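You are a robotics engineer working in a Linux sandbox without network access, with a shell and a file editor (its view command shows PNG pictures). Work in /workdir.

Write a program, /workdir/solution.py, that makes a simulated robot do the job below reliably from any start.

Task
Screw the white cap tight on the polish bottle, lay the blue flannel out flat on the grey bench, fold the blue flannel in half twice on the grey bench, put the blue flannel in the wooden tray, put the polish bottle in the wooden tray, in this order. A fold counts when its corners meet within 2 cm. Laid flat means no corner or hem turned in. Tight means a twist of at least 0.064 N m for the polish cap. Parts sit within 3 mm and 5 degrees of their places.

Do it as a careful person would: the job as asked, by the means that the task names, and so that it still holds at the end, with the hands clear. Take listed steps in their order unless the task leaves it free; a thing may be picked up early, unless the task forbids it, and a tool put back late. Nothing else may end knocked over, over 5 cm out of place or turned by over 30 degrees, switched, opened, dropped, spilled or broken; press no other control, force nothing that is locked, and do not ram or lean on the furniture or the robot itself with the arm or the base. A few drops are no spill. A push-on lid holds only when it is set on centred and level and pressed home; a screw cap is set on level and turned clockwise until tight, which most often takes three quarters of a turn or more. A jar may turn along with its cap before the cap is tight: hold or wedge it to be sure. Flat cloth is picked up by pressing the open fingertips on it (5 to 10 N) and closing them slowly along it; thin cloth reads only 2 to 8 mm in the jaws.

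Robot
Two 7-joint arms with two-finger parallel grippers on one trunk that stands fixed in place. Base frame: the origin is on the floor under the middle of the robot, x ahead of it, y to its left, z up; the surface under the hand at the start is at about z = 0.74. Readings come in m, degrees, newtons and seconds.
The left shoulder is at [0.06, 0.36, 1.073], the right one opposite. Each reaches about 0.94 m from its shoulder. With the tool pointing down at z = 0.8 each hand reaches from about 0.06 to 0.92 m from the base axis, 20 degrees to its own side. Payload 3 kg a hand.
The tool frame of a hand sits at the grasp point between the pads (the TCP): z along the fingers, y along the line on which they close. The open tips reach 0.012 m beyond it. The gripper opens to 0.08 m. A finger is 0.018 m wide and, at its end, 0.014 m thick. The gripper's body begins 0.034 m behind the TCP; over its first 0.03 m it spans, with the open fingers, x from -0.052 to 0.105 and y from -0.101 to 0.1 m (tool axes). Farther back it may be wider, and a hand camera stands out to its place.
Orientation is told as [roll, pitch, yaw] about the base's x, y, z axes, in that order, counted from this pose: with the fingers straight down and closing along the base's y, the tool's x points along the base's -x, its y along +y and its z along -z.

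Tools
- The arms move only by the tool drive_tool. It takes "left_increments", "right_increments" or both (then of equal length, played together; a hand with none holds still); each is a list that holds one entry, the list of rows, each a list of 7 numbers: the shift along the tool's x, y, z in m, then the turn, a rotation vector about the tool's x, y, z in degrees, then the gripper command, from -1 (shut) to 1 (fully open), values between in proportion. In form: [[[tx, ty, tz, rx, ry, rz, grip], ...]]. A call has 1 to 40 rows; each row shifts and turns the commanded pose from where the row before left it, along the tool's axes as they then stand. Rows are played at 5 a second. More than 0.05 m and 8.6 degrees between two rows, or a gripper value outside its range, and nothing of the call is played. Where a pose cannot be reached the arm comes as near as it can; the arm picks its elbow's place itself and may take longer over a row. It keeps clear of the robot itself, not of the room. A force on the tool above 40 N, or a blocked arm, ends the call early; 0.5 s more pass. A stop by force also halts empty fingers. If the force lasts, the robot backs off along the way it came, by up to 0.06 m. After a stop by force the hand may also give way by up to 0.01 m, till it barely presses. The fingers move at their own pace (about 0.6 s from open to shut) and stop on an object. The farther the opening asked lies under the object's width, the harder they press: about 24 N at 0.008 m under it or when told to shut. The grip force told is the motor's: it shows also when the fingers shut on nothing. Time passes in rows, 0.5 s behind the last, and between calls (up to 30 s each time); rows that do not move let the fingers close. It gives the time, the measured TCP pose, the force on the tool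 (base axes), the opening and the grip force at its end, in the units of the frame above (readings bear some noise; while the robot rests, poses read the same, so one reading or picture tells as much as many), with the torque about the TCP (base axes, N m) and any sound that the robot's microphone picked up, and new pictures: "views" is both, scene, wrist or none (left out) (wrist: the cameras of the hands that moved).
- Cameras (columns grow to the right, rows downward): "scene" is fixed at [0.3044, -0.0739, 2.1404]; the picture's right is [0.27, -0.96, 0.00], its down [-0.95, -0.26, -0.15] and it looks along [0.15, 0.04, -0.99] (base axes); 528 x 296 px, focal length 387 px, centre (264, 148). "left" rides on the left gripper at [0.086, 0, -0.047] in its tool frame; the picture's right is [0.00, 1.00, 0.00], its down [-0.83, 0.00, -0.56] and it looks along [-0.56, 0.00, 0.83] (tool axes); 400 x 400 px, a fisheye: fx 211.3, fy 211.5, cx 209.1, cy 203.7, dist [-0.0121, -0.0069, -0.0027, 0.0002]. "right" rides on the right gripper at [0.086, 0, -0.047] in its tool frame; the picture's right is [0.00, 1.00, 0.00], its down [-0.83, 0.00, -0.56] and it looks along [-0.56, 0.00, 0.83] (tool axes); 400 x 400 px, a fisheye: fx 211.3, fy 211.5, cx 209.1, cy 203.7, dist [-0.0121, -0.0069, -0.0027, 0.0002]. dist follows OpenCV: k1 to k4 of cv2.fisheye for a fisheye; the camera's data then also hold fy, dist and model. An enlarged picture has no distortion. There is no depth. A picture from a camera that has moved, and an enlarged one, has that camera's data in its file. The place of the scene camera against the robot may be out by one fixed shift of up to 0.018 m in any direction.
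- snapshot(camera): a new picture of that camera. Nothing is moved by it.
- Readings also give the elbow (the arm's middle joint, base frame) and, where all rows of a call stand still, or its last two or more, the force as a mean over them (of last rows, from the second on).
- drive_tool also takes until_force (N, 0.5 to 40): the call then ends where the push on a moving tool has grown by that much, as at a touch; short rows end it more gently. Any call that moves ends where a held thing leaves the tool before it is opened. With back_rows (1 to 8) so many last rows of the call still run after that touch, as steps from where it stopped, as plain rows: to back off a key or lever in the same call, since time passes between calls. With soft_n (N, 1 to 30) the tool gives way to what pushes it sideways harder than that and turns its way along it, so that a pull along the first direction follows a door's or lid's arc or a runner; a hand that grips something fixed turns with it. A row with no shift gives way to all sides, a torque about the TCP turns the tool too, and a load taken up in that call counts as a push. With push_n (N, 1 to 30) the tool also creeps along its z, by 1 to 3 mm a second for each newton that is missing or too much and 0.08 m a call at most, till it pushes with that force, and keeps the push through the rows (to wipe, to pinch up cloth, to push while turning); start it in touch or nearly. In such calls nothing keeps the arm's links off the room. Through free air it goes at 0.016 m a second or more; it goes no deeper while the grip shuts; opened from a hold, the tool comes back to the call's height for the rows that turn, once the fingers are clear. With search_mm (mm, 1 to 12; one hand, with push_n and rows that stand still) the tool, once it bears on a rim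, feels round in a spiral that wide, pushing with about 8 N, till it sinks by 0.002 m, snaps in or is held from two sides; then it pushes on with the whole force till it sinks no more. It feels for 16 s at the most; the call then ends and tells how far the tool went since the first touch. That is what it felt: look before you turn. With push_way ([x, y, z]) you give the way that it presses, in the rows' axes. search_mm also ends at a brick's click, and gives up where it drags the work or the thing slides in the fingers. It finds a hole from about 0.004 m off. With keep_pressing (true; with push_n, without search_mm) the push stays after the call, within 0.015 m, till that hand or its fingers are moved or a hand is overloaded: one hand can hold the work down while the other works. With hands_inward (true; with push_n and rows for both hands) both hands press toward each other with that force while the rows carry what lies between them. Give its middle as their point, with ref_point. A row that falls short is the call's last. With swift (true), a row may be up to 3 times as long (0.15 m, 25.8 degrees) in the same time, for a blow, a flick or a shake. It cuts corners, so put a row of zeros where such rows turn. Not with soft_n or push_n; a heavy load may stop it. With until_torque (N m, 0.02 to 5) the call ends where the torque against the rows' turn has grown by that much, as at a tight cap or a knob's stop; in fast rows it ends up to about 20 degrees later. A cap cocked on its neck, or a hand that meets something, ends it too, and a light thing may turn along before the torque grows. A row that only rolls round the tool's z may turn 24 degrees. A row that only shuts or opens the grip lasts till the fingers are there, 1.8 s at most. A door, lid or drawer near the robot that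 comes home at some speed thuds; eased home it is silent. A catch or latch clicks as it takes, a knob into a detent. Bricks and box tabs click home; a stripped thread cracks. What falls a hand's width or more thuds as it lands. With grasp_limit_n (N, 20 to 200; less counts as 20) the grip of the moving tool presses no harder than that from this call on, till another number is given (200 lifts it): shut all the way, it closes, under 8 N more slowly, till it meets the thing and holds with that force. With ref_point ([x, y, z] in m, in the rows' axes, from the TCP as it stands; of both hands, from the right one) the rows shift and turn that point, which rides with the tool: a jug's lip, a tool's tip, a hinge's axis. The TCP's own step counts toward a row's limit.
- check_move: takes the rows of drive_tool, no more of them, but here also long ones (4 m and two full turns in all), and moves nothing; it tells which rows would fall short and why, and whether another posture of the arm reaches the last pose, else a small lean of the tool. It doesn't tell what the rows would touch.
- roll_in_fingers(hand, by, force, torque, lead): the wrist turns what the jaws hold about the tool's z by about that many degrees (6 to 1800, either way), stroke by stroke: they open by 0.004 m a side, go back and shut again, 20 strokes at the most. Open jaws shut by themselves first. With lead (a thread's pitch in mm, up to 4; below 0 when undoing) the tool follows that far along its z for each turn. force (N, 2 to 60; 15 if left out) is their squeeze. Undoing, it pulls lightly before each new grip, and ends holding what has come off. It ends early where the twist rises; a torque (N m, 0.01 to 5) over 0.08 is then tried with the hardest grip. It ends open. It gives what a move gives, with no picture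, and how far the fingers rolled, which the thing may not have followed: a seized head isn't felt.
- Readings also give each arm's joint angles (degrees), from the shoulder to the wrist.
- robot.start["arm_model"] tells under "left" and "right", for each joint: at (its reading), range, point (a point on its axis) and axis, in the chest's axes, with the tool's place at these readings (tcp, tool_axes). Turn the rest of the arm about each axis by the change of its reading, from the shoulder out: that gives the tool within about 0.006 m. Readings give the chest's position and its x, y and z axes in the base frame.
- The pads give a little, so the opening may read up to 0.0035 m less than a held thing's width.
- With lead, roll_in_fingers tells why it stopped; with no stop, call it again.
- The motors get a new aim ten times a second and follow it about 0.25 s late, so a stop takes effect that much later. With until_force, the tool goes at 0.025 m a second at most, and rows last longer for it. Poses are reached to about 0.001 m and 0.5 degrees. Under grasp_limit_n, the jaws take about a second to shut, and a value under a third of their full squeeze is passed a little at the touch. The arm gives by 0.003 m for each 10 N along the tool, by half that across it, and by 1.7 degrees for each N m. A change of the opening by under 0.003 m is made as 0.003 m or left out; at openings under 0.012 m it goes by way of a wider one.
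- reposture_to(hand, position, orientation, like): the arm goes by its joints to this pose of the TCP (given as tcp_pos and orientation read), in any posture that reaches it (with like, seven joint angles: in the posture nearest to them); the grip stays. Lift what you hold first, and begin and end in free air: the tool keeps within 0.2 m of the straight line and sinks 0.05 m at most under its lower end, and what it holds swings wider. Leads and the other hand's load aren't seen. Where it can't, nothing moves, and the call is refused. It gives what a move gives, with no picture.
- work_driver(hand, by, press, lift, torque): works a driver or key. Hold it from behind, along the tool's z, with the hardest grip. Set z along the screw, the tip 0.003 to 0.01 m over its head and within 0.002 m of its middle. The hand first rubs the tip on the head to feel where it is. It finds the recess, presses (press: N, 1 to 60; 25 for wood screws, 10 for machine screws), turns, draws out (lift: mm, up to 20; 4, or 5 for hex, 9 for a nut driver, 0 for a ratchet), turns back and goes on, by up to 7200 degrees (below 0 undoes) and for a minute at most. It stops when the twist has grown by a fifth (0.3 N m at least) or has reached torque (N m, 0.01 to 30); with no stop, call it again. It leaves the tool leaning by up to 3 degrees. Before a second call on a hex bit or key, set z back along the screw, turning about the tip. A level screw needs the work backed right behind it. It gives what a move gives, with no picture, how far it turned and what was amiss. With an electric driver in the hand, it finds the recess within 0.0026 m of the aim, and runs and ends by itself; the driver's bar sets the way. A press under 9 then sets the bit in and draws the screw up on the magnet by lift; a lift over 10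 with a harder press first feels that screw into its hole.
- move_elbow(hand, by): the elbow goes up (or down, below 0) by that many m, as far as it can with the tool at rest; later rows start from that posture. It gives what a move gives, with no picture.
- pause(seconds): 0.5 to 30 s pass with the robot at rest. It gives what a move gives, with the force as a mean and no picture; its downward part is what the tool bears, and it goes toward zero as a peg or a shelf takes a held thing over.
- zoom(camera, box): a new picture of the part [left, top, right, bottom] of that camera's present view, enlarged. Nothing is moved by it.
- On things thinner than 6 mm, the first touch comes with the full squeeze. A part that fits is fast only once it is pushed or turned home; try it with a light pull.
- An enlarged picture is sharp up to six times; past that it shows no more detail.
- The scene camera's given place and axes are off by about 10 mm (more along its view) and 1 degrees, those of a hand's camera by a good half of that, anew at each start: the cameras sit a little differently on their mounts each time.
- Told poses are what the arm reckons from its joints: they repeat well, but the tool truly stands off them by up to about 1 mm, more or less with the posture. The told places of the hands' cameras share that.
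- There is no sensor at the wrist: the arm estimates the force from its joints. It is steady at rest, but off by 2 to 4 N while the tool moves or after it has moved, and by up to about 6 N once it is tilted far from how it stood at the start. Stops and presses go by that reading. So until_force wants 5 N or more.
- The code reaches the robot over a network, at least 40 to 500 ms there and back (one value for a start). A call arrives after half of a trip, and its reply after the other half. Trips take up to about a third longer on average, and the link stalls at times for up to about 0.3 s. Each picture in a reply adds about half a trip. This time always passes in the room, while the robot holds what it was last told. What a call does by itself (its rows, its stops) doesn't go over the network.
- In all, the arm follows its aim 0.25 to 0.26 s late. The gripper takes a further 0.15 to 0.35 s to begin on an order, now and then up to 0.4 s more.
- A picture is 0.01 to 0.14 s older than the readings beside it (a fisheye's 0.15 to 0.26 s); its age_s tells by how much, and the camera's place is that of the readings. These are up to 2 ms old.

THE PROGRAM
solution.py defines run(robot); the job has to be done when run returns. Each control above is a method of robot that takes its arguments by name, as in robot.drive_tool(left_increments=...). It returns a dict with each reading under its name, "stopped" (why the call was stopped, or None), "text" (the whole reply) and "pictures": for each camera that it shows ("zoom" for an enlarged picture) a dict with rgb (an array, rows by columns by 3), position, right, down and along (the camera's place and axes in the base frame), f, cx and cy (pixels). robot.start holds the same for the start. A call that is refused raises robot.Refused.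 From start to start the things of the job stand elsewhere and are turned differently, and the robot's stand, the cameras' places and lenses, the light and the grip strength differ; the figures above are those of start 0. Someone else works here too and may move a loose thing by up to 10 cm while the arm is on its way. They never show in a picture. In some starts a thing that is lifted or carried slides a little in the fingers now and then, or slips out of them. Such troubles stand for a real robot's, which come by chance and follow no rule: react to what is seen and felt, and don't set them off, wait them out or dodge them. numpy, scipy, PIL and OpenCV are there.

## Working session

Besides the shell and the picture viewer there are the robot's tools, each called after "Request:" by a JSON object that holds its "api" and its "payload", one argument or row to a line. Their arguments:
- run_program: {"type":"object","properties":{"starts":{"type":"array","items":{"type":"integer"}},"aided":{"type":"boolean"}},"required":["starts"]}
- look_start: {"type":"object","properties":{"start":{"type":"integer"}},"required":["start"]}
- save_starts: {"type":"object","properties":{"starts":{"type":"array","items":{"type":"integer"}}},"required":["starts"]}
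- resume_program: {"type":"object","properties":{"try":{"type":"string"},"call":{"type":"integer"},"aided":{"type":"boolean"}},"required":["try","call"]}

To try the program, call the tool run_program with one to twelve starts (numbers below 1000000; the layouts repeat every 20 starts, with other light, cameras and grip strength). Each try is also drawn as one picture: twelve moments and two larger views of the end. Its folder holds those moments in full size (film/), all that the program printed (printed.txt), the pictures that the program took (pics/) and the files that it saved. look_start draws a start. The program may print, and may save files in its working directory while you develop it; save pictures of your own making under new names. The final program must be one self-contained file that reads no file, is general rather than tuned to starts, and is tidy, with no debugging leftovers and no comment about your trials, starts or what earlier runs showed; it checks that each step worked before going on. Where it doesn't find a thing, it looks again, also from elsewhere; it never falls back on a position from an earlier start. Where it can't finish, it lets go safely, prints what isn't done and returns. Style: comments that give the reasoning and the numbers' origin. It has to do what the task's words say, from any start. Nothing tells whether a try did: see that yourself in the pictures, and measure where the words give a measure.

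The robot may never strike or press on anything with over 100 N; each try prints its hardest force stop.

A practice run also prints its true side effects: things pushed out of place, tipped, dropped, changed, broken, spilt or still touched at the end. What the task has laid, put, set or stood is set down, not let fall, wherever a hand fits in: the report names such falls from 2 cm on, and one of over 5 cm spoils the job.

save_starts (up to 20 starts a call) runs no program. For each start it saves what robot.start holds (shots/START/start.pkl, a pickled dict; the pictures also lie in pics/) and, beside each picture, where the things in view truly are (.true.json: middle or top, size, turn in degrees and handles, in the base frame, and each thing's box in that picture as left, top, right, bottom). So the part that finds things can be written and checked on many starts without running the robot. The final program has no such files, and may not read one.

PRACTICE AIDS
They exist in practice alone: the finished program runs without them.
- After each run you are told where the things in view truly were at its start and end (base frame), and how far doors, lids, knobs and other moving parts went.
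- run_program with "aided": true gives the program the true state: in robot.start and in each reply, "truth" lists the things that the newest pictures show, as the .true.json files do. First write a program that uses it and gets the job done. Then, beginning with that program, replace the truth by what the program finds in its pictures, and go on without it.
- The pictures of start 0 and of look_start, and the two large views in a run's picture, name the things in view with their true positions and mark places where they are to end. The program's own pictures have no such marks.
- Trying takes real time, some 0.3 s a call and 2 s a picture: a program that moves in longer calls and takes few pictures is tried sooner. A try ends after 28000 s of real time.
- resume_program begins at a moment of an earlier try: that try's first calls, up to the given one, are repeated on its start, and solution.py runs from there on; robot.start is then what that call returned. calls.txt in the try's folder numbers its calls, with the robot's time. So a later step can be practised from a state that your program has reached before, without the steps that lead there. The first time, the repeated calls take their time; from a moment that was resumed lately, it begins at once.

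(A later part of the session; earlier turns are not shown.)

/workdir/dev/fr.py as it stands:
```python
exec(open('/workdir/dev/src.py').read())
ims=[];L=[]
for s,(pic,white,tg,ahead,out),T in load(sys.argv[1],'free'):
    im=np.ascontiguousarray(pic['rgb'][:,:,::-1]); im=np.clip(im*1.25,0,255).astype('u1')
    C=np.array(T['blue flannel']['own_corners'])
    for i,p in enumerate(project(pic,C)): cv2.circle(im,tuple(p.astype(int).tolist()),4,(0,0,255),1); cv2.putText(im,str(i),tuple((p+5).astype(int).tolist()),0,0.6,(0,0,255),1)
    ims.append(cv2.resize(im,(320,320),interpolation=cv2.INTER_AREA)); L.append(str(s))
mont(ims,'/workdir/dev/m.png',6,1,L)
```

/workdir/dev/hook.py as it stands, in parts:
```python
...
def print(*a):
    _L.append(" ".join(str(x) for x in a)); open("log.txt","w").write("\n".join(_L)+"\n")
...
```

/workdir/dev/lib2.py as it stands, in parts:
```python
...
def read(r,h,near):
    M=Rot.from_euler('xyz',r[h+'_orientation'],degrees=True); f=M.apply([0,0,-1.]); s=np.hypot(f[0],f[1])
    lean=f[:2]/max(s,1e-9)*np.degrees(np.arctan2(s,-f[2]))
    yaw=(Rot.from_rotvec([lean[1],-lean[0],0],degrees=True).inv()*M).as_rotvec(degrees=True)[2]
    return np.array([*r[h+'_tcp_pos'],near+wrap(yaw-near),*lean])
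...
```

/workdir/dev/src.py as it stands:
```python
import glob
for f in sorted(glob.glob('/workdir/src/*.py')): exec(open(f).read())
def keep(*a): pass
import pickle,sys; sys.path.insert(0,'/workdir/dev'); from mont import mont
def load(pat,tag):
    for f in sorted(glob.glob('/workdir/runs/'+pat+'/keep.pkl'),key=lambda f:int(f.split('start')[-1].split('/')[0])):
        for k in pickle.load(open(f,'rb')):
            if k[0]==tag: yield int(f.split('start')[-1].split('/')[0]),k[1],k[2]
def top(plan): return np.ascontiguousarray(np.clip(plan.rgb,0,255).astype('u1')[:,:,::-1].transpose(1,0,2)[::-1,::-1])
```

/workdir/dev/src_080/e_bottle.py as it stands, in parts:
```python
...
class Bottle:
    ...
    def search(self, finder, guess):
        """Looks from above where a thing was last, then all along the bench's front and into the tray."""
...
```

View /workdir/runs/080_start1007/film.png

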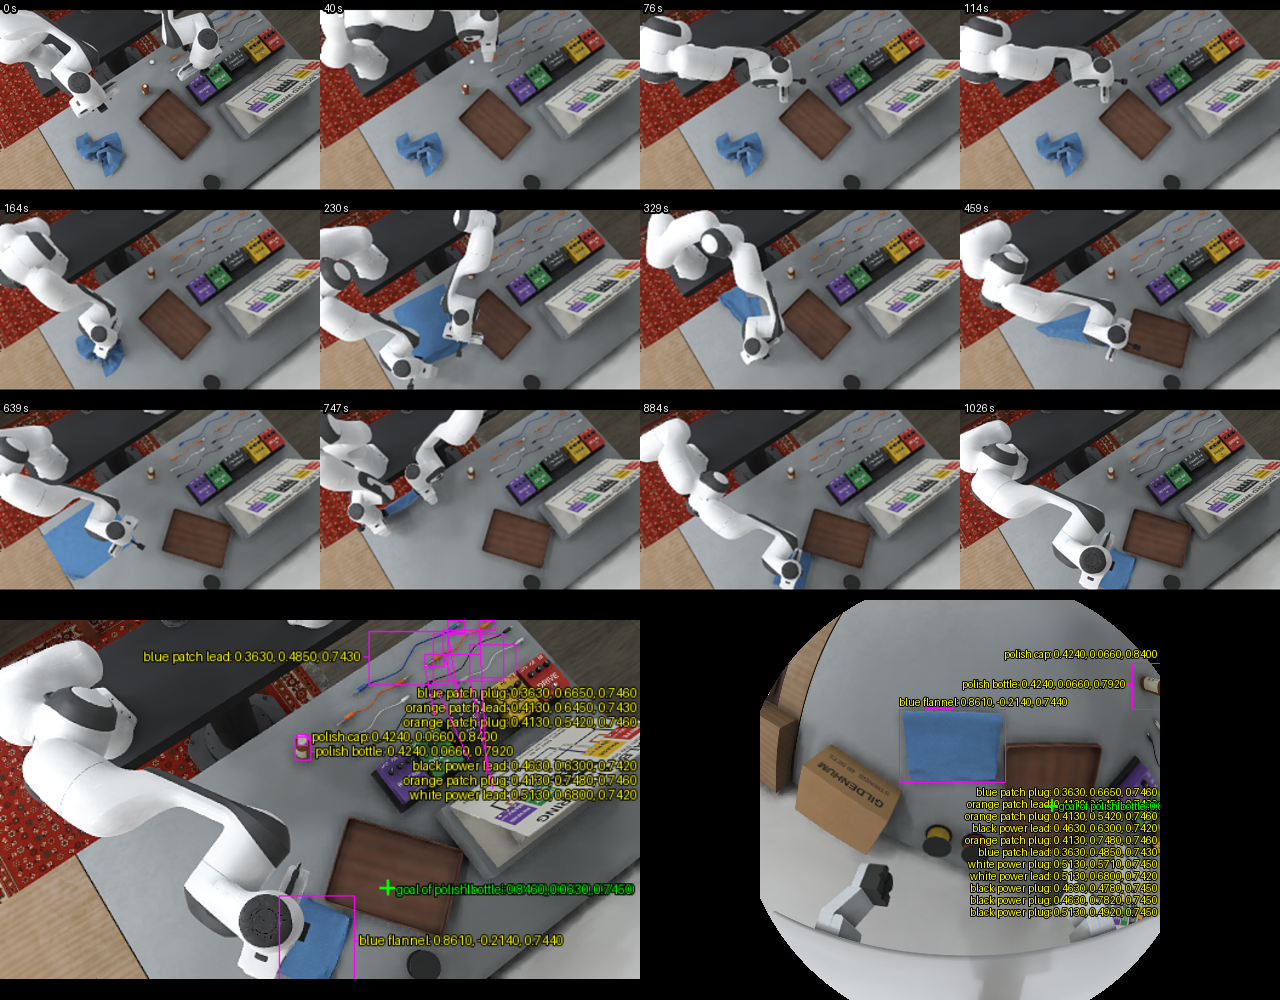

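```bash
cd /workdir && python3 dev/st.py '080*' 'fold_once|turn_for|opened|wiped|dabbed' 'lean|skew' | cut -c1-150 | grep -v "out of reach"; python3 dev/fr.py '080*'
```

```text
== 080_start1005
  # skew -0.014811521598405316
 fold_once 0.51 top8 z5,3,1,1 0-3 (-6,8) 1-2 (2,6) w29.4
 turn_for_second_fold 0.51 top8 z5,3,1,1 0-3 (8,5) 1-2 (6,-2) w80.0
  # lean {'right': 21, 'left': 0}
 opened  0.27 top22 z4,19,22,1 (8,6) (-4,3) (-12,5) at (628,1) MAX 26 w80.0 w80.0
 wiped   0.26 top17 z3,15,17,1 (7,6) (-2,2) (-7,6) at (626,1) MAX 19 w80.0 w80.0
 dabbed  0.26 top17 z4,17,16,1 (7,6) (-4,3) (-6,6) at (626,1) MAX 17 w0.0
== 080_start1006
  220 hang_and_lay:982 t456+2.0(8) l[0.25, -0.234, 1.071][12, -6, 134] w (row 3: the arm would meet the other arm; short by 0.022 m and 5.0 degrees)
  246 hang_and_lay:982 t513+1.8(7) l[0.25, -0.248, 1.054][16, -15, 133]  (row 6: the arm would meet the other arm; short by 0.007 m and 0.0 degrees)
  # skew 0.013697373080676832
  265 carry:1093 t568+7.1(32) l[0.245, -0.243, 0.967][0, 0, -90] w2.4 F[ (row 25: the arm would meet the other arm; short by 0.005 m and 0.0 degrees)
 fold_once 0.5 top24 z5,1,5,2 0-3 (-5,-32) 1-2 (13,-7) w40.3
 turn_for_second_fold 0.5 top24 z4,1,5,3 0-3 (32,-6) 1-2 (8,13) w80.1
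  # lean {'left': 14, 'right': 0}
 opened  0.26 top31 z1,8,26,3 (29,-6) (-53,-3) (-1,-12) at (619,-411) MAX 82 w79.8 w80.1
 wiped   0.25 top31 z1,21,31,3 (26,-14) (-16,26) (7,-10) at (671,-425) MAX 61 w79.4 w80.1
 dabbed  0.26 top31 z1,8,31,3 (26,-13) (-41,13) (14,-9) at (672,-425) MAX 72 w0.0
  FAILED the flannel does not lie in the tray
== 080_start1007
  216 take:821 t474+5.0(19) l[0.553, -0.097, 0.949][0, 0, -137] w33.8 F[ (row 20: the arm would meet the other arm; short by 0.004 m and 1.0 degrees)
  308 hang_and_lay:963 t668+4.7(12) l[0.293, -0.19, 1.126][8, 8, 139] w2 (row 20: the arm would meet the other arm; short by 0.007 m and 3.0 degrees)
  # skew 0.004487536751759195
 fold_once 0.51 top14 z1,1,7,5 0-3 (-3,-7) 1-2 (5,-2) w30.4
 turn_for_second_fold 0.49 top15 z1,1,8,5 0-3 (7,-4) 1-2 (2,4) w80.0
  # lean {'left': 14, 'right': 0}
 opened  0.27 top32 z1,26,32,6 (8,-2) (-23,8) (0,4) at (637,-362) MAX 41 w80.0 w80.0
 wiped   0.26 top20 z1,20,6,5 (8,-2) (-19,8) (6,-1) at (638,-365) MAX 34 w80.0 w80.0
 dabbed  0.26 top18 z1,18,10,7 (7,-1) (-20,8) (6,0) at (639,-366) MAX 33 w0.0
  380 slide:1160 t885+0.8(5) r[0.846, -0.213, 0.756][0, 0, 37] w79.8 F[- (row 1: the arm is stretched; short by 0.006 m and 0.0 degrees)
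  386 press:787 t902+1.4(2) l[0.796, -0.148, 0.807][-34, -9, 40] w48.1 F (row 3: the arm is stretched; short by 0.004 m and 6.0 degrees)
  395 slide:1160 t923+1.4(7) r[0.855, -0.21, 0.757][-1, -3, 37] w80.0 F[ (row 2: the arm is stretched; short by 0.001 m and 0.0 degrees)
  400 draw_in:1309 t939+5.9(8) l[0.807, -0.147, 0.917][-31, -9, 38] w54. (row 22: the arm is stretched; short by 0.015 m and 4.0 degrees)
  409 slide:1160 t960+1.1(6) r[0.858, -0.21, 0.758][-1, -4, 35] w80.0 F[ (row 2: the arm is stretched; short by 0.002 m and 0.0 degrees)
  414 draw_in:1309 t974+5.5(8) l[0.815, -0.148, 0.918][-34, -12, 37] w60 (row 22: the arm is stretched; short by 0.011 m and 4.0 degrees)
  423 slide:1160 t994+1.0(5) r[0.864, -0.209, 0.758][-2, -6, 34] w79.8 F (row 2: the arm is stretched; short by 0.002 m and 0.0 degrees)
  428 draw_in:1309 t1009+6.2(8) l[0.822, -0.148, 0.919][-37, -14, 36] w6 (row 22: the arm is stretched; short by 0.011 m and 4.0 degrees)
  FAILED the flannel does not lie in the tray
== 080_start1011
  # skew -0.004489903121272854
 fold_once 0.52 top10 z9,4,1,1 0-3 (-2,-4) 1-2 (1,-3) w30.0
 turn_for_second_fold 0.51 top10 z9,4,1,1 0-3 (-3,3) 1-2 (-4,-2) w80.0
  # lean {'right': 21, 'left': 0}
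 opened  0.26 top26 z20,3,1,19 (29,3) (23,7) (29,4) at (696,-85) MAX 34 w79.6 w80.0
 wiped   0.27 top25 z15,3,1,20 (30,-14) (22,-5) (26,-11) at (777,-117) MAX 34 w79.6 w80.0
 dabbed  0.27 top25 z15,3,1,19 (30,-14) (22,-5) (26,-11) at (777,-117) MAX 33 w0.0
== 080_start1012
  # skew -0.00814705752307959
 fold_once 0.5 top8 z2,6,1,1 0-3 (-1,6) 1-2 (-1,4) w29.7
 turn_for_second_fold 0.51 top8 z2,5,1,1 0-3 (6,1) 1-2 (4,1) w80.1
  # lean {'right': 21, 'left': 0}
 opened  0.26 top23 z3,6,14,1 (4,4) (3,-1) (-15,3) at (709,-157) MAX 21 w80.1 w79.5
 wiped   0.26 top23 z3,5,14,1 (5,0) (1,-4) (-9,11) at (809,-234) MAX 20 w78.9 w79.5
 dabbed  0.27 top23 z3,5,13,1 (5,0) (1,-4) (-9,12) at (810,-227) MAX 20 w0.0
  FAILED the flannel does not lie in the tray
== 080_start1013
  # skew 0.0007870805803958785
 fold_once 0.5 top12 z1,1,6,5 0-3 (0,-8) 1-2 (3,-6) w30.4
 turn_for_second_fold 0.5 top11 z1,1,6,6 0-3 (7,-1) 1-2 (5,3) w80.1
  # lean {'left': 14, 'right': 0}
 opened  0.26 top19 z1,18,15,5 (6,0) (-25,7) (4,0) at (727,-276) MAX 36 w80.1 w80.1
 wiped   0.26 top19 z1,18,14,5 (5,-2) (-21,16) (3,-1) at (719,-293) MAX 35 w80.1 w80.1
 dabbed  0.26 top19 z1,17,13,4 (6,-2) (-21,16) (4,-2) at (719,-293) MAX 36 w0.0
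== 080_start1014
  # skew -0.033118935405021366
 fold_once 0.5 top6 z2,4,1,1 0-3 (-1,6) 1-2 (2,8) w30.0
 turn_for_second_fold 0.48 top21 z2,4,1,1 0-3 (6,2) 1-2 (8,1) w80.0
  # lean {'right': 21, 'left': 0}
 opened  0.26 top29 z3,15,20,1 (4,4) (-7,12) (-14,6) at (633,-113) MAX 24 w79.5 w79.6
 wiped   0.27 top21 z3,12,12,1 (4,4) (-3,13) (-8,9) at (633,-113) MAX 17 w79.5 w79.6
 dabbed  0.27 top21 z3,11,13,1 (4,4) (-2,13) (-8,10) at (633,-113) MAX 17 w0.0
  FAILED the flannel does not lie in the tray
== 080_start1015
  # skew -0.008679394888621286
 fold_once 0.52 top15 z1,1,7,7 0-3 (-3,-8) 1-2 (2,-3) w30.4
 turn_for_second_fold 0.51 top15 z1,1,7,7 0-3 (-9,2) 1-2 (-3,-2) w79.5
  # lean {'right': 21, 'left': 0}
 opened  0.26 top27 z27,1,6,21 (-17,7) (5,5) (6,7) at (623,-31) MAX 34 w80.0 w79.6
 wiped   0.26 top16 z14,1,3,5 (-5,1) (-1,-3) (0,-1) at (629,-23) MAX 14 w80.0 w79.6
 dabbed  0.26 top17 z17,1,4,6 (-9,4) (-1,-1) (0,2) at (629,-25) MAX 18 w0.0
  FAILED the flannel does not lie in the tray
== 080_start1016
  # skew -0.013047243856816543
 fold_once 0.99 top9 z9,1,4,1 sides 303 396 309 392 w80.0
 fold_once 0.99 top9 z9,1,4,1 sides 303 396 309 392 w80.0
 fold_once 0.99 top9 z9,1,4,1 sides 303 396 309 392 w80.0
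  # skew -0.012911301273654318
 fold_once 0.99 top9 z9,1,4,1 sides 303 396 309 392 w80.0
 fold_once 0.99 top9 z9,1,4,1 sides 303 396 309 392 w80.0
 fold_once 0.99 top9 z9,1,4,1 sides 303 396 309 392 w80.0
  # skew -0.012571587034612206
 fold_once 0.99 top9 z9,1,4,1 sides 303 396 309 392 w80.0
 fold_once 0.99 top9 z9,1,4,1 sides 303 396 309 392 w80.0
 fold_once 0.99 top9 z9,1,4,1 sides 303 396 309 392 w80.0
  FAILED the flannel's folds do not come out even
== 080_start1017
  # skew -0.005561328389585436
 fold_once 0.5 top5 z2,4,1,1 0-3 (-2,6) 1-2 (0,4) w29.9
 turn_for_second_fold 0.51 top6 z2,4,1,1 0-3 (6,2) 1-2 (3,1) w79.9
  # lean {'right': 21, 'left': 0}
 opened  0.26 top22 z2,8,19,1 (5,3) (4,-4) (-11,-2) at (627,-176) MAX 23 w79.9 w79.9
 wiped   0.26 top17 z2,4,15,1 (6,1) (3,-5) (-6,2) at (681,-189) MAX 17 w79.9 w79.9
 dabbed  0.26 top16 z2,4,16,1 (6,1) (2,-5) (-6,1) at (681,-189) MAX 18 w0.0
== 080_start1018
  # skew -0.013488459533213313
 fold_once 0.51 top17 z17,5,1,11 0-3 (-2,9) 1-2 (0,8) w30.4
 turn_for_second_fold 0.5 top16 z16,5,1,11 0-3 (8,2) 1-2 (8,1) w79.6
  # lean {'right': 21, 'left': 0}
 opened  0.26 top26 z16,22,26,9 (6,3) (2,-9) (-15,-3) at (663,-127) MAX 24 w80.0 w79.6
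 wiped   0.27 top20 z8,10,20,2 (6,0) (-1,-11) (-10,0) at (721,-143) MAX 20 w80.0 w79.6
 dabbed  0.26 top20 z8,9,20,2 (6,-1) (-1,-11) (-9,-1) at (721,-142) MAX 20 w0.0
  FAILED the flannel does not lie in the tray
== 080_start1019
  # skew 0.005362116568617125
 fold_once 0.5 top8 z2,3,1,1 0-3 (-3,3) 1-2 (1,5) w30.4
 turn_for_second_fold 0.52 top8 z2,3,1,1 0-3 (-3,-3) 1-2 (-4,1) w80.0
  # lean {'left': 14, 'right': 0}
 opened  0.26 top34 z17,3,1,32 (33,-9) (54,-3) (60,-2) at (628,-363) MAX 67 w80.0 w79.6
 wiped   0.27 top30 z18,3,1,17 (18,-9) (21,-6) (27,-7) at (653,-382) MAX 32 w80.0 w79.6
 dabbed  0.27 top30 z19,3,1,17 (18,-8) (22,-6) (28,-8) at (652,-382) MAX 33 w0.0
  FAILED the flannel does not lie in the tray
```

View /workdir/dev/m.png

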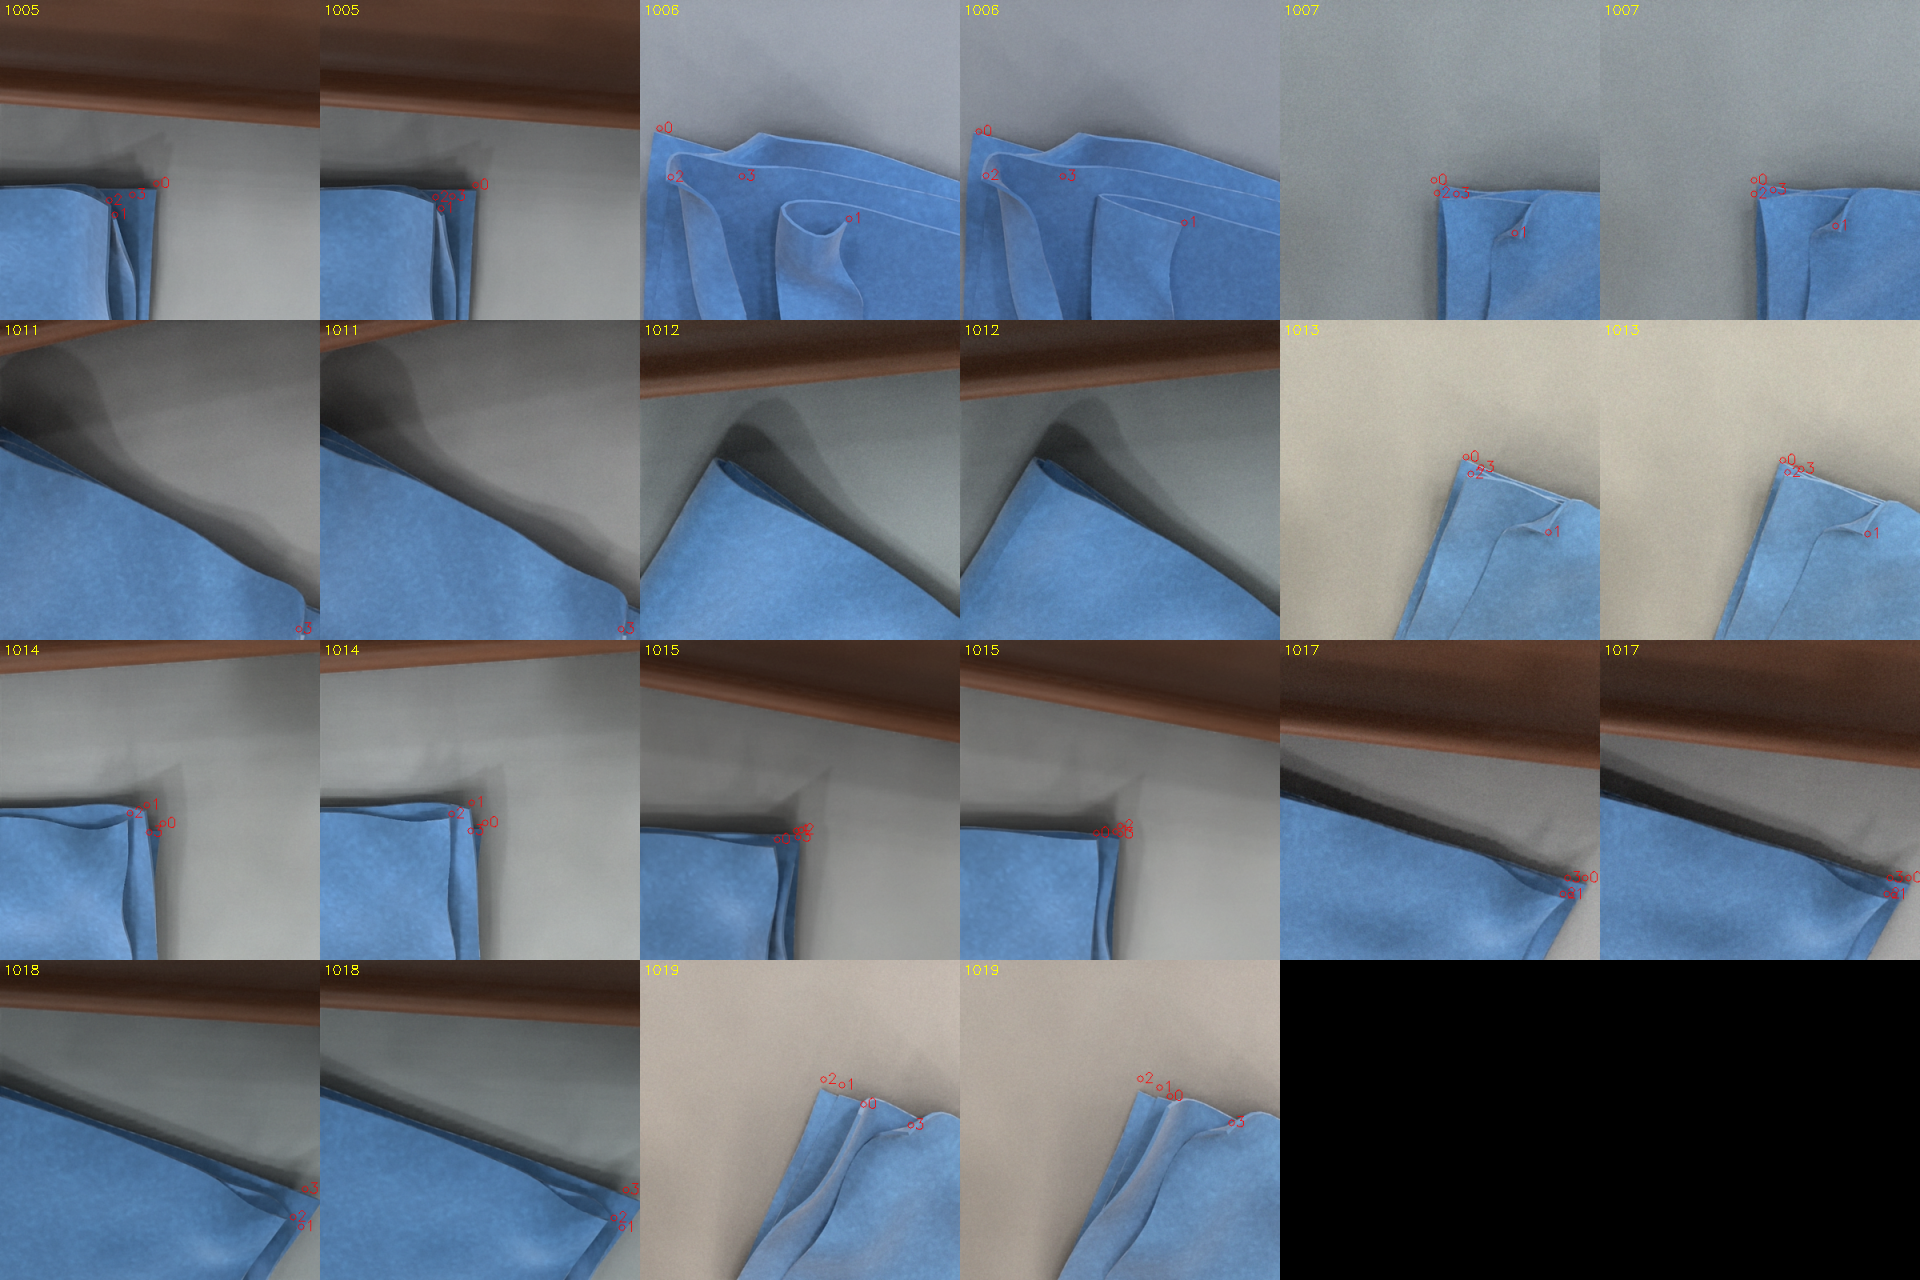

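```bash
cd /workdir && ls runs | sed 's/_start.*//' | uniq -c | awk '{printf "%s(%s) ",$2,$1}'; echo; for f in exp034 exp040 exp043 exp044 exp048; do echo "=== $f"; wc -l dev/$f.py; head -60 dev/$f.py | cut -c1-200; done
```

```text
002(1) 003(1) 004(1) 005(1) 006(1) 007(1) 008(1) 009(1) 010(1) 011(10) 012(6) 013(6) 015(6) 016(1) 017(1) 018(1) 019(1) 020(6) 021(3) 022(6) 023(6) 024(3) 025(6) 026(12) 027(12) 028(12) 029(12) 030(12) 031(12) 032(12) 033(12) 034(12) 035(1) 036(1) 037(1) 038(1) 039(1) 040(12) 041(1) 042(1) 043(1) 044(1) 045(1) 046(1) 047(1) 048(1) 049(1) 050(1) 051(1) 052(1) 053(1) 054(1) 055(1) 056(1) 057(1) 058(1) 059(1) 060(12) 061(12) 062(1) 063(1) 064(1) 065(1) 066(1) 067(1) 068(1) 069(1) 070(1) 071(1) 072(1) 073(1) 074(1) 075(1) 076(12) 077(1) 078(1) 079(1) 080(12) 
=== exp034
18 dev/exp034.py
def inspect(F,tag,points,yaw):
    for p in points:
        F.arms.must({RIGHT:[(moved(F.arms.pose[RIGHT],z=max(F.arms.pose[RIGHT][2],0.9)),0.08),pose(p+0.02*heading(yaw),0.88,yaw)]},turn=8.4,look=True)
        pic=F.eyes.picture(RIGHT); keep(tag,p,pic,F.eyes.enlarged(RIGHT,pic,p,0.045),F.eyes.white[RIGHT])
def run(robot):
    arms,eyes,site,F=begin(robot); v=(START//20)%12
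    V.update(how=['scoop','nip'][v%2],drag=0.13,off=0.0,span2=0.046,lean=[[30,60],[25,25]][v%2][v//2%2],nip=[0.0055,0.002][v//2%2],tilt=6.5,zt=0.818,
             hems=[0.3,0.3,0.0][v//4],back=[0.005,0.008][v%2])
    print('# variant',V,site.fold_from)
    try:
        sheet=F.spread(6); F.fold_once(sheet); sheet=Sheet(F.look()); cloth('fold1')
        print('# sheet', _r([sheet.length, sheet.width, sheet.dent]), _r(sheet.gaps), _r(sheet.corners))
        inspect(F,'one',sheet.corners[1:3],-90)
        F.fold_again(sheet); sheet=Sheet(F.look()); C=cloth('fold2')
        print('# sheet', _r([sheet.length, sheet.width, sheet.dent]), _r(sheet.gaps), _r(sheet.corners))
        inspect(F,'two',sheet.corners[1:2],-100+bearing(outward(RIGHT,sheet.corners[1])))
        F.into_tray(sheet); F.look(); cloth('tray')
    except Failed as e: print('FAILED',e)
=== exp040
10 dev/exp040.py
def run(robot):
    arms,eyes,site,F=begin(robot); v=(START//20)%12
    V.update(off=0,zhang=0.80,zedge=0.772,zdrag=0.764,zt=0.812,lback=0,rback=0.009,lspan=0.052,rspan=[0.036,0.046,0.07][v%3],blean=[0,20][v//3%2])
    print('# variant',V['rspan'],V['blean'])
    try:
        F.fold_once(F.spread(6))
        sheet=report(F,'fold1'); inspect(F,'one',sheet.corners[1:3],-90); F.fold_again(sheet); sheet=report(F,'fold2')
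        inspect(F,'two',sheet.corners[1:2],-100+bearing(outward(RIGHT,sheet.corners[1])))
        F.into_tray(sheet); report(F,'tray')
    except Failed as e: print('FAILED',e)
=== exp043
7 dev/exp043.py
def run(robot):
    arms,eyes,site,F=sandbox(robot); n=int(_re.findall(r"(\d+)_start",_os.getcwd())[-1]) if '_start' in _os.getcwd() else int(_os.environ.get('N',41))
    V.update(span=0.046,tilt=3,aside=0.02,lag=2,lean=14,mode='C',hem=0.06,short=0.0,zrel=0.775,wipe=0.762)
    print('# variant',V)
    try:
        sheet=report(F,'fold1'); fold_end(F,sheet); sheet=report(F,'fold2')
    except Failed as e: print('FAILED',e)
=== exp044
22 dev/exp044.py
def grip_test(F,corner,inward,across,ks,angle,span,push,over,tilt=0,lean=0,aside=0.02):
    arms=F.arms; way=unit(inward*np.cos(np.radians(angle))+across*np.sin(np.radians(angle)))
    side=leftward(way)*np.sign(leftward(way)@across)
    q=pose(corner+way*(over+span/2)+across*aside*(angle==0),0.768,fitting_yaw(RIGHT,corner,bearing(side),90),way*tilt+side*lean)
    arms.must({RIGHT:[(moved(arms.pose[RIGHT],z=max(0.82,arms.pose[RIGHT][2])),span),moved(q,z=0.82)]},turn=8.4)
    F.press(RIGHT,q); A=np.array(TRUTH['blue flannel']['own_corners'])
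    here=arms.pose[RIGHT]; count=int(span/0.004); lag=1
    arms.go({RIGHT:[None]*2+[(moved(here,way*span/2*max(0,k-lag)/count),span*max(0,1-k/count)) for k in range(count+lag+1)]+[None]*2},push_n=push,look=True)
    B=np.array(TRUTH['blue flannel']['own_corners']); w=arms.width[RIGHT]
    arms.must({RIGHT:[moved(arms.pose[RIGHT],inward*0.02,up=0.06)]},step=0.02,look=True); C=np.array(TRUTH['blue flannel']['own_corners'])
    print('# TEST',ks,angle,span,push,over,tilt,lean,'w %.1f %.1f'%(1000*w,1000*arms.width[RIGHT]),'drawn',_r(1000*(B-A)[ks,:2]@way,0),'z',_r(1000*C[ks,2]-740,0))
    arms.must({RIGHT:[moved(arms.pose[RIGHT],-inward*0.02,z=0.775)]+[(None,0.08)]*4+[moved(arms.pose[RIGHT],z=0.84)]},step=0.02,look=True); C=np.array(TRUTH['blue flannel']['own_corners'])
    print('#   back',_r(1000*(C-A)[ks],0))
def run(robot):
    arms,eyes,site,F=sandbox(robot); n=int(_re.findall(r"(\d+)_start",_os.getcwd())[-1]) if '_start' in _os.getcwd() else int(_os.environ.get('N',44))
    X,Y=np.array([1.,0]),np.array([0,1.])
    F.park(LEFT)
    v=[(0,.06,7,.018),(0,.06,14,.018),(45,.06,7,.03),(45,.06,14,.03)][n%4]
    try:
        grip_test(F,np.array([0.351,-0.388]),X,Y,[0,3],*v)
        grip_test(F,np.array([0.666,-0.404]),-X,Y,[1,2],*v)
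    except Failed as e: print('FAILED',e)
=== exp048
9 dev/exp048.py
def run(robot):
    arms,eyes,site,F=sandbox(robot); n=int(_re.findall(r"(\d+)_start",_os.getcwd())[-1]) if '_start' in _os.getcwd() else int(_os.environ.get('N',48))
    V.update(aside=0.02,short=0.0,zrel=0.775,pitch=0); span,over=[(0.052,0.016),(0.044,0.008)][n%2]
    print('# variant',V,span,over)
    try:
        c=np.array([[0.361, -0.19], [0.348, -0.391], [0.67, -0.4], [0.674, -0.206]])
        t,way,left=fold_end(F,{LEFT:c[0],RIGHT:c[1]},{LEFT:c[3],RIGHT:c[2]},SHORT,14,span,over)
        F.park(LEFT); wipe(F,t[RIGHT],way,left,0.760); sheet=report(F,'fold2')
    except Failed as e: print('FAILED',e)
```

```bash
cd /workdir && for r in 045 046 047 048 049 050 051 052 053 054 063 064 065 066 067 068 069 070 071 072 073 074 075; do python3 dev/st.py "$r*" 'opened|wiped|fold2|dabbed|rub' 'variant' | cut -c1-210 | grep -v "out of reach"; done
```

```text
== 045_start290
== 046_start290
== 047_start290
== 048_start290
  # variant {'aside': 0.02, 'short': 0.0, 'zrel': 0.775, 'pitch': 0} 0.052 0.016
  FAILED stopped in row 5 (left hand): the held thing left the tool; the commanded pose is now the measured one
== 049_start290
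  # variant {'aside': 0.02, 'short': 0.0, 'zrel': 0.775, 'pitch': 0} 0.044 0.008
 opened  0.31 top41 z13,2,1,1 0-3 (168,-130) 1-2 (-15,-11) w80.0 w80.0
 wiped   0.31 top43 z1,2,1,1 0-3 (236,-127) 1-2 (-15,-11) w0.0
 fold2   0.31 top43 z8,2,1,1 0-3 (235,-128) 1-2 (-15,-11) w0.0
== 050_start290
== 051_start290
  # variant {'aside': 0.024, 'short': 0.0, 'zrel': 0.775, 'pitch': 0} (0.046, -0.005, 3, 1)
 opened  0.23 top33 z21,1,1,11 (-5,-17) (53,-21) (63,-12) at (600,-386) MAX 71 w79.5 w80.0
 wiped   0.24 top28 z7,2,1,4 (0,-19) (60,-12) (67,-1) at (677,-384) MAX 69 w3.5
 wiped   0.2 top42 z8,7,1,5 (-1,-19) (117,-180) (129,-170) at (684,-232) MAX 214 w3.5
 fold2   0.09 top378 z361,84,81,358 0-3 (0,-19) 1-2 (8,7) w3.5
== 052_start290
  # variant {'aside': 0.024, 'short': 0.0, 'zrel': 0.775, 'pitch': 0} (0.05, -0.005, 1.5, 0)
  3 fold_end:1192 t186+3.5(3) l[0.372, -0.221, 0.808][1, 0, -94] w49.9 F (row 2: the arm would meet the other arm; short by 0.019 m and 0.0 degrees)
== 053_start290
  # variant {'aside': 0.024, 'short': 0.0, 'zrel': 0.775, 'pitch': 0} (0.06, 0.012, 0, 0)
  3 fold_end:1192 t184+2.1(3) l[0.402, -0.226, 0.782][0, 0, -94] w60.0 F (row 3: the arm would meet the other arm; short by 0.018 m and 0.0 degrees)
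== 054_start290
 opened  0.26 top21 z4,20,21,1 (4,4) (4,1) (-2,-1) at (616,-180) MAX 20 w79.5 w79.5
 wiped   0.26 top20 z3,12,15,1 (5,3) (12,-2) (5,-1) at (687,-194) MAX 16 w79.5 w79.5
 fold2   0.26 top21 z3,12,15,1 (5,3) (12,-2) (4,0) at (687,-194) MAX 16 w79.5
== 063_start290
 fold2   0.26 top21 z3,11,11,1 (4,-5) (1,-12) (1,-6) at (586,-346) MAX 15 w79.5
  # variant (0.045, 0.015, 8)
== 064_start290
 fold2   0.26 top21 z3,11,11,1 (4,-5) (1,-12) (1,-6) at (586,-346) MAX 15 w79.5
  # variant (0.065, 0.015, 8)
== 065_start290
 fold2   0.26 top21 z3,11,11,1 (4,-5) (1,-12) (1,-6) at (586,-346) MAX 15 w79.5
  # variant (0.046, 2, 1, 14)
== 066_start290
 fold2   0.26 top21 z3,11,11,1 (4,-5) (1,-12) (1,-6) at (586,-346) MAX 15 w79.5
  # variant (0.036, 2, 1, 14)
== 067_start290
 fold2   0.26 top21 z3,11,11,1 (4,-5) (1,-12) (1,-6) at (586,-346) MAX 15 w79.5
  # variant (0.07, 0.04, 5)
== 068_start290
 fold2   0.26 top21 z3,11,11,1 (4,-5) (1,-12) (1,-6) at (586,-346) MAX 15 w79.5
  # variant [(0.046, -2), (0.034, -2), (0.022, 22), (0, 22)]
== 069_start290
 fold2   0.26 top21 z3,11,11,1 (4,-5) (1,-12) (1,-6) at (586,-346) MAX 15 w79.5
  # variant [(0.06, -2), (0.048, -2), (0.032, 22), (0, 22)]
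== 070_start290
 fold2   0.26 top21 z3,11,11,1 (4,-5) (1,-12) (1,-6) at (586,-346) MAX 15 w79.5
  # variant (0.046, 'A', 0.06, 4)
== 071_start290
 fold2   0.26 top21 z3,11,11,1 (4,-5) (1,-12) (1,-6) at (586,-346) MAX 15 w79.5
  # variant (0.046, 'B', 0.06, 4)
  FAILED a move was refused: row 1 steps farther than a row can; nothing moved
== 072_start290
 fold2   0.26 top21 z3,11,11,1 (4,-5) (1,-12) (1,-6) at (586,-346) MAX 15 w79.5
  # variant (0.03, 2, 14)
== 073_start290
 fold2   0.26 top21 z3,11,11,1 (4,-5) (1,-12) (1,-6) at (586,-346) MAX 15 w79.5
  # variant (0.024, 2, 14)
== 074_start290
 fold2   0.26 top21 z3,11,11,1 (4,-5) (1,-12) (1,-6) at (586,-346) MAX 15 w79.5
  # variant (0.03, 16, 7)
== 075_start961
 opened  0.26 top22 z2,6,19,1 (4,5) (14,-6) (-3,-2) at (629,-133) MAX 21 w80.1 w80.1
 wiped   0.26 top21 z3,1,8,1 (4,5) (15,-2) (18,-2) at (633,-134) MAX 19 w80.1 w80.1
```

```bash
cd /workdir && for r in 060 061 076; do python3 dev/st.py "$r*" 'wiped' 'variant|lean|skew' | cut -c1-200 | grep -v "out of reach\|(row\|FAILED"; done
```

```text
== 060_start960
  # skew -0.027302542163903033
 wiped   0.26 top17 z2,12,14,1 (8,4) (7,-1) (-1,1) at (694,-212) MAX 15 w79.8 w79.4
== 060_start961
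  # skew -0.02174675779727006
== 060_start962
  # skew -0.024227717367084147
== 060_start963
  # skew -0.025507243935543242
== 060_start965
== 060_start966
== 060_start968
== 060_start969
  # skew -0.03397821682074618
== 060_start971
== 060_start972
== 060_start973
  # skew 0.026237299037136
 wiped   0.27 top21 z1,18,14,7 (-23,9) (-10,9) (10,9) at (758,-277) MAX 35 w79.8 w80.0
== 060_start976
== 061_start840
== 061_start841
== 061_start842
== 061_start843
== 061_start845
== 061_start846
== 061_start848
== 061_start850
== 061_start851
== 061_start852
== 061_start856
== 061_start859
== 076_start980
  # skew -0.0022190891721584932
  # lean {'right': 14, 'left': 0}
== 076_start981
  # skew -0.02663020729037768
  # lean {'right': 21, 'left': 0}
 wiped   0.27 top16 z4,7,11,1 (8,7) (6,1) (0,0) at (631,-141) MAX 12 w79.4 w80.1
== 076_start982
  # skew -0.0012506478602661115
  # lean {'right': 14, 'left': 0}
  # lean {'right': 14, 'left': 0}
  # lean {'right': 14, 'left': 0}
  # skew -0.011157820414844578
  # lean {'right': 14, 'left': 0}
  # lean {'right': 14, 'left': 0}
  # lean {'right': 14, 'left': 0}
  # skew -0.0186015997692999
  # lean {'right': 14, 'left': 0}
  # lean {'right': 14, 'left': 0}
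  # lean {'right': 14, 'left': 0}
== 076_start983
  # skew -0.010474826598195111
  # lean {'right': 14, 'left': 0}
  # lean {'right': 14, 'left': 0}
  # lean {'right': 21, 'left': 0}
 wiped   0.27 top17 z3,12,14,1 (8,1) (3,-4) (-4,1) at (769,-81) MAX 16 w79.7 w79.6
== 076_start984
  # skew -0.01218926821278455
  # lean {'right': 14, 'left': 0}
 wiped   0.26 top16 z2,4,6,1 (6,2) (4,-5) (-1,-6) at (620,-147) MAX 11 w79.5 w79.9
== 076_start985
  # skew -0.026946264293824275
  # lean {'right': 21, 'left': 0}
 wiped   0.26 top19 z6,19,18,1 (11,2) (6,-11) (-7,-1) at (629,5) MAX 21 w79.5 w79.8
== 076_start986
== 076_start987
  # skew -0.013107713435594255
  # lean {'right': 21, 'left': 0}
 wiped   0.28 top16 z3,4,8,1 (7,4) (6,-7) (4,-3) at (639,-158) MAX 11 w79.8 w79.8
== 076_start988
  # skew -0.011068837245689704
  # lean {'right': 21, 'left': 0}
 wiped   0.27 top16 z3,10,12,1 (4,2) (3,-3) (-4,-4) at (624,128) MAX 13 w79.6 w80.0
== 076_start989
  # skew -0.022088471937578697
  # lean {'right': 18, 'left': 0}
  # lean {'right': 21, 'left': 0}
 wiped   0.26 top18 z3,15,18,1 (6,2) (-1,2) (-5,2) at (710,-138) MAX 18 w80.0 w80.0
== 076_start990
  # skew -0.023247248119360853
  # lean {'right': 14, 'left': 0}
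 wiped   0.27 top23 z7,9,16,1 (8,1) (3,-11) (-3,4) at (711,-232) MAX 17 w79.9 w79.9
== 076_start991
```

```bash
cd /workdir && grep -h "^V=" runs/076_start981/solution.py; for s in 1005 1007 1011 1013 1014 1019; do echo == $s; grep -n "^cal\|# mount" runs/080_start$s/log.txt | cut -c1-420; grep -B2 "^S fold_once\|^S turn_for" runs/080_start$s/log.txt | grep survey | cut -c1-60; done; sed -n 1,3p runs/080_start1013/calls.txt; grep -c . runs/080_start1013/calls.txt
```

```text
V=dict(zhang=0.82,zedge=0.78,zdrag=0.765,span=0.044,over=-0.005,tilt=3,inset=0.024,sinset=0.022,slean=14,clean=0,zrel=0.775,inward=0.003,short=0.013,pitch=0,wipe=0.763,tspan=0.034)
== 1005
9:cal {'left': [5.8, 3.9, -4.1, 0.7, 0.0, -2.1], 'right': [-6.3, -3.0, 1.1, -4.2, -0.9, 4.8]} {'left': array([-0.01200175, -0.00014019], dtype=float32), 'right': array([-0.08554912,  0.01389909], dtype=float32)} site 0.262 0.013439826456772438 [0.633, 0.151] -0.03182039367985802
109:# mount [-5.9, -2.6, 1.7, -1.2, -8.8, 6.6] 4.1 [[1.0, 1.0], [-4.0, 3.0], [-11.0, -3.0], [-5.0, 14.0]]
105 survey:705 t239+2.8(4) r[0.369, -0.149, 1.116][0, 0, 90]
112 survey:705 t258+2.6(4) r[0.502, -0.086, 1.116][0, 0, 90]
== 1007
12:cal {'left': [-1.6, -2.2, -2.6, 12.5, -0.9, -8.7], 'right': [0.0, 2.6, -5.3, -6.5, -1.4, 4.0]} {'left': array([-0.03317738,  0.02106857], dtype=float32), 'right': array([-0.04964447,  0.02950382], dtype=float32)} site 0.30799999999999994 -0.1540096614976741 [0.714, 0.01] 10.353512096448265
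390:# mount [0.7, 2.3, -4.8, -8.3, -8.9, 1.6] 3.2 [[-1.0, 1.0], [-5.0, -7.0], [-4.0, 0.0], [3.0, 1.0]]
339 survey:705 t761+2.8(3) r[0.416, -0.316, 1.116][0, 0, 90]
346 survey:705 t781+2.7(4) r[0.502, -0.252, 1.116][0, 0, 90]
== 1011
9:cal {'left': [-5.7, 1.2, 1.3, 5.3, -0.7, -4.6], 'right': [3.9, -1.1, 2.7, -6.1, 1.4, 4.6]} {'left': array([-0.00103688, -0.00562787], dtype=float32), 'right': array([-0.02771091, -0.03956652], dtype=float32)} site 0.408 -0.059820881048211705 [0.765, 0.106] 10.989392771346969
387:# mount [3.9, -2.1, 2.5, -13.6, 2.8, -1.8] 3.2 [[-2.0, -0.0], [-1.0, 2.0], [6.0, 1.0], [-6.0, 7.0]]
328 survey:705 t726+2.9(3) r[0.516, -0.222, 1.115][0, 0, 90]
335 survey:705 t747+2.7(3) r[0.58, -0.158, 1.116][0, 0, 90] 
== 1013
9:cal {'left': [-1.3, 2.4, 3.5, -1.2, 0.6, -0.3], 'right': [2.4, -3.5, -2.8, 1.5, -0.3, 0.4]} {'left': array([ 0.06133652, -0.07344246], dtype=float32), 'right': array([ 0.02229333, -0.06866407], dtype=float32)} site 0.411 -0.06826866055195724 [0.725, 0.081] 4.512267499388942
344:# mount [2.5, -3.8, -3.1, -0.8, 0.9, -2.4] 7.3 [[1.0, -2.0], [-1.0, 1.0], [3.0, -1.0], [3.0, 6.0]]
289 survey:705 t610+2.9(4) r[0.52, -0.23, 1.116][0, 0, 90] w
296 survey:705 t630+2.7(3) r[0.584, -0.166, 1.115][0, 0, 90]
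== 1014
9:cal {'left': [0.8, -1.4, -4.5, 7.7, -1.0, -5.3], 'right': [0.6, 6.2, 2.4, -5.7, 0.7, 1.3]} {'left': array([-0.0184269 , -0.00654936], dtype=float32), 'right': array([-0.01076055, -0.01024079], dtype=float32)} site 0.262 -0.1065278574022243 [0.56, 0.05] 7.11008801046067
170:# mount [0.9, 5.8, 2.7, -10.1, -4.5, -1.0] 3.0 [[1.0, -4.0], [-3.0, 5.0], [1.0, -2.0], [-1.0, 1.0]]
156 survey:705 t404+3.0(5) r[0.37, -0.267, 1.114][0, 0, 90] 
163 survey:705 t425+2.7(4) r[0.503, -0.206, 1.116][0, 0, 90]
== 1019
9:cal {'left': [2.6, 1.8, -4.1, -3.6, -0.5, 1.9], 'right': [4.2, 5.5, -5.1, 0.9, -0.5, -2.9]} {'left': array([ 0.08869457, -0.08479238], dtype=float32), 'right': array([ 0.05306268, -0.04844761], dtype=float32)} site 0.362 -0.16017855889550922 [0.62, -0.02] -1.140712626782228
149:# mount [4.1, 4.7, -6.0, -5.7, 6.4, -8.0] 5.7 [[1.0, -1.0], [-3.0, 2.0], [-3.0, -0.0], [4.0, 2.0]]
138 survey:705 t357+3.1(5) r[0.47, -0.323, 1.116][0, 0, 90] 
145 survey:705 t378+3.0(5) r[0.535, -0.257, 1.116][0, 0, 90]
1 2.0 s drive_tool
2 3.9 s drive_tool
3 6.4 s drive_tool
365
```

```bash
cd /workdir && cat > dev/par.py <<'E'
import glob,re,ast,numpy as np,collections,sys
T=collections.Counter()
for f in sorted(glob.glob('/workdir/runs/076*/log.txt')+glob.glob('/workdir/runs/08*/log.txt')):
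    L=open(f).read().split('\n'); seq=[]
    for i,l in enumerate(L):
        m=re.match(r'take (\w+) (-?\d+) (\[.*?\]) (\[.*?\]) (\S+)',l)
        if m:
            C=np.array(ast.literal_eval(re.match(r'S \w* ?(\[\[.*\]\])',L[i+1])[1])); tip=np.array(ast.literal_eval(m[3]))
            d=np.linalg.norm(C[:,:2]-tip,axis=1); k=d.argmin()
            w=next((float(re.search(r' w(\d+\.\d)',x)[1]) for x in L[i+2:i+9] if re.match(r'\d+ stroke',x)),None)
            w2=[float(re.search(r' w(\d+\.\d)',x)[1]) for x in L[i+2:i+8] if re.match(r'\d+ pinch',x)]
            if d[k]<0.012 and w is not None:
                ok=w2[-1]>1.5; T[(k%2,abs(int(m[2])),ok)]+=1; seq.append('%s%d/%s:%s'%(m[1][0],k,m[2],w2[-1]))
            else: seq.append('%s?/%s:%s'%(m[1][0],m[2],w2[-1] if w2 else None))
        if l.startswith('apart'): seq.append('A%.0f'%(1000*float(l.split()[1])))
        if l.startswith('# skew'): 
            print(f.split('/')[-2],' '.join(seq[-7:]),l[:14]); seq=[]
print(sorted(T.items()))
E
python3 dev/par.py
```

```text
076_start980 r2/0:2.6 l3/-90:2.6 A260 # skew -0.0022
076_start981 r3/90:2.4 r2/0:2.4 l3/-90:2.4 A259 # skew -0.0266
076_start982 r?/90:2.4 r2/0:2.8 l3/-90:2.4 A257 # skew -0.0012
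076_start982 r3/0:2.4 l2/-90:2.1 A266 # skew -0.0111
076_start982 r2/0:2.8 l0/-90:2.1 A268 # skew -0.0186
076_start983 r2/0:2.3 l3/-90:2.5 A260 # skew -0.0104
076_start984 r2/0:2.3 l3/-90:2.6 A258 # skew -0.0121
076_start985 r2/0:2.4 l3/-90:2.7 A250 # skew -0.0269
076_start987 r3/90:2.7 r2/0:2.2 l3/-90:2.7 A256 # skew -0.0131
076_start988 r2/0:2.5 l3/-90:2.7 A261 # skew -0.0110
076_start989 r2/0:2.3 l3/-90:2.3 A262 # skew -0.0220
076_start990 r3/90:2.4 r2/0:2.4 l3/-90:2.4 A247 # skew -0.0232
080_start1005 r2/0:2.2 l3/-90:2.7 A260 # skew -0.0148
080_start1006 l?/0:33.9 r?/0:2.4 l0/-90:2.4 A338 r0/0:2.8 l1/-90:2.4 A268 # skew 0.01369
080_start1007 A225 r3/0:0.0 r3/-90:2.3 l0/0:2.8 A340 r0/0:3.0 l1/-90:2.8 # skew 0.00448
080_start1011 r0/0:2.5 l3/-90:2.4 A344 r3/0:0.0 r3/-90:2.9 l2/0:2.5 A260 # skew -0.0044
080_start1012 r3/90:2.4 r?/0:2.4 l3/-90:2.7 A270 # skew -0.0081
080_start1013 r?/0:0.0 r?/-90:3.1 l0/0:2.4 A352 r0/0:2.7 l1/-90:2.7 A263 # skew 0.00078
080_start1014 r2/0:3.0 l3/-90:2.2 A265 # skew -0.0331
080_start1015 r3/0:0.0 r3/-90:2.9 l0/0:2.5 A343 r0/0:2.5 l1/-90:2.7 A262 # skew -0.0086
080_start1016 A235 r?/0:2.1 l0/0:2.3 A318 r0/0:2.8 l1/-90:2.5 A258 # skew -0.0130
080_start1016  # skew -0.0129
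080_start1016  # skew -0.0125
080_start1017 r2/0:2.4 l3/-90:2.7 A249 # skew -0.0055
080_start1018 r3/90:2.2 r2/0:2.5 l3/-90:2.2 A267 # skew -0.0134
080_start1019 r3/90:2.7 r2/0:2.3 l3/-90:2.7 A247 # skew 0.00536
[((np.int64(0), 0, False), 1), ((np.int64(0), 0, True), 46), ((np.int64(0), 90, False), 4), ((np.int64(0), 90, True), 6), ((np.int64(1), 0, False), 8), ((np.int64(1), 0, True), 10), ((np.int64(1), 90, False), 1), ((np.int64(1), 90, True), 51)]
```

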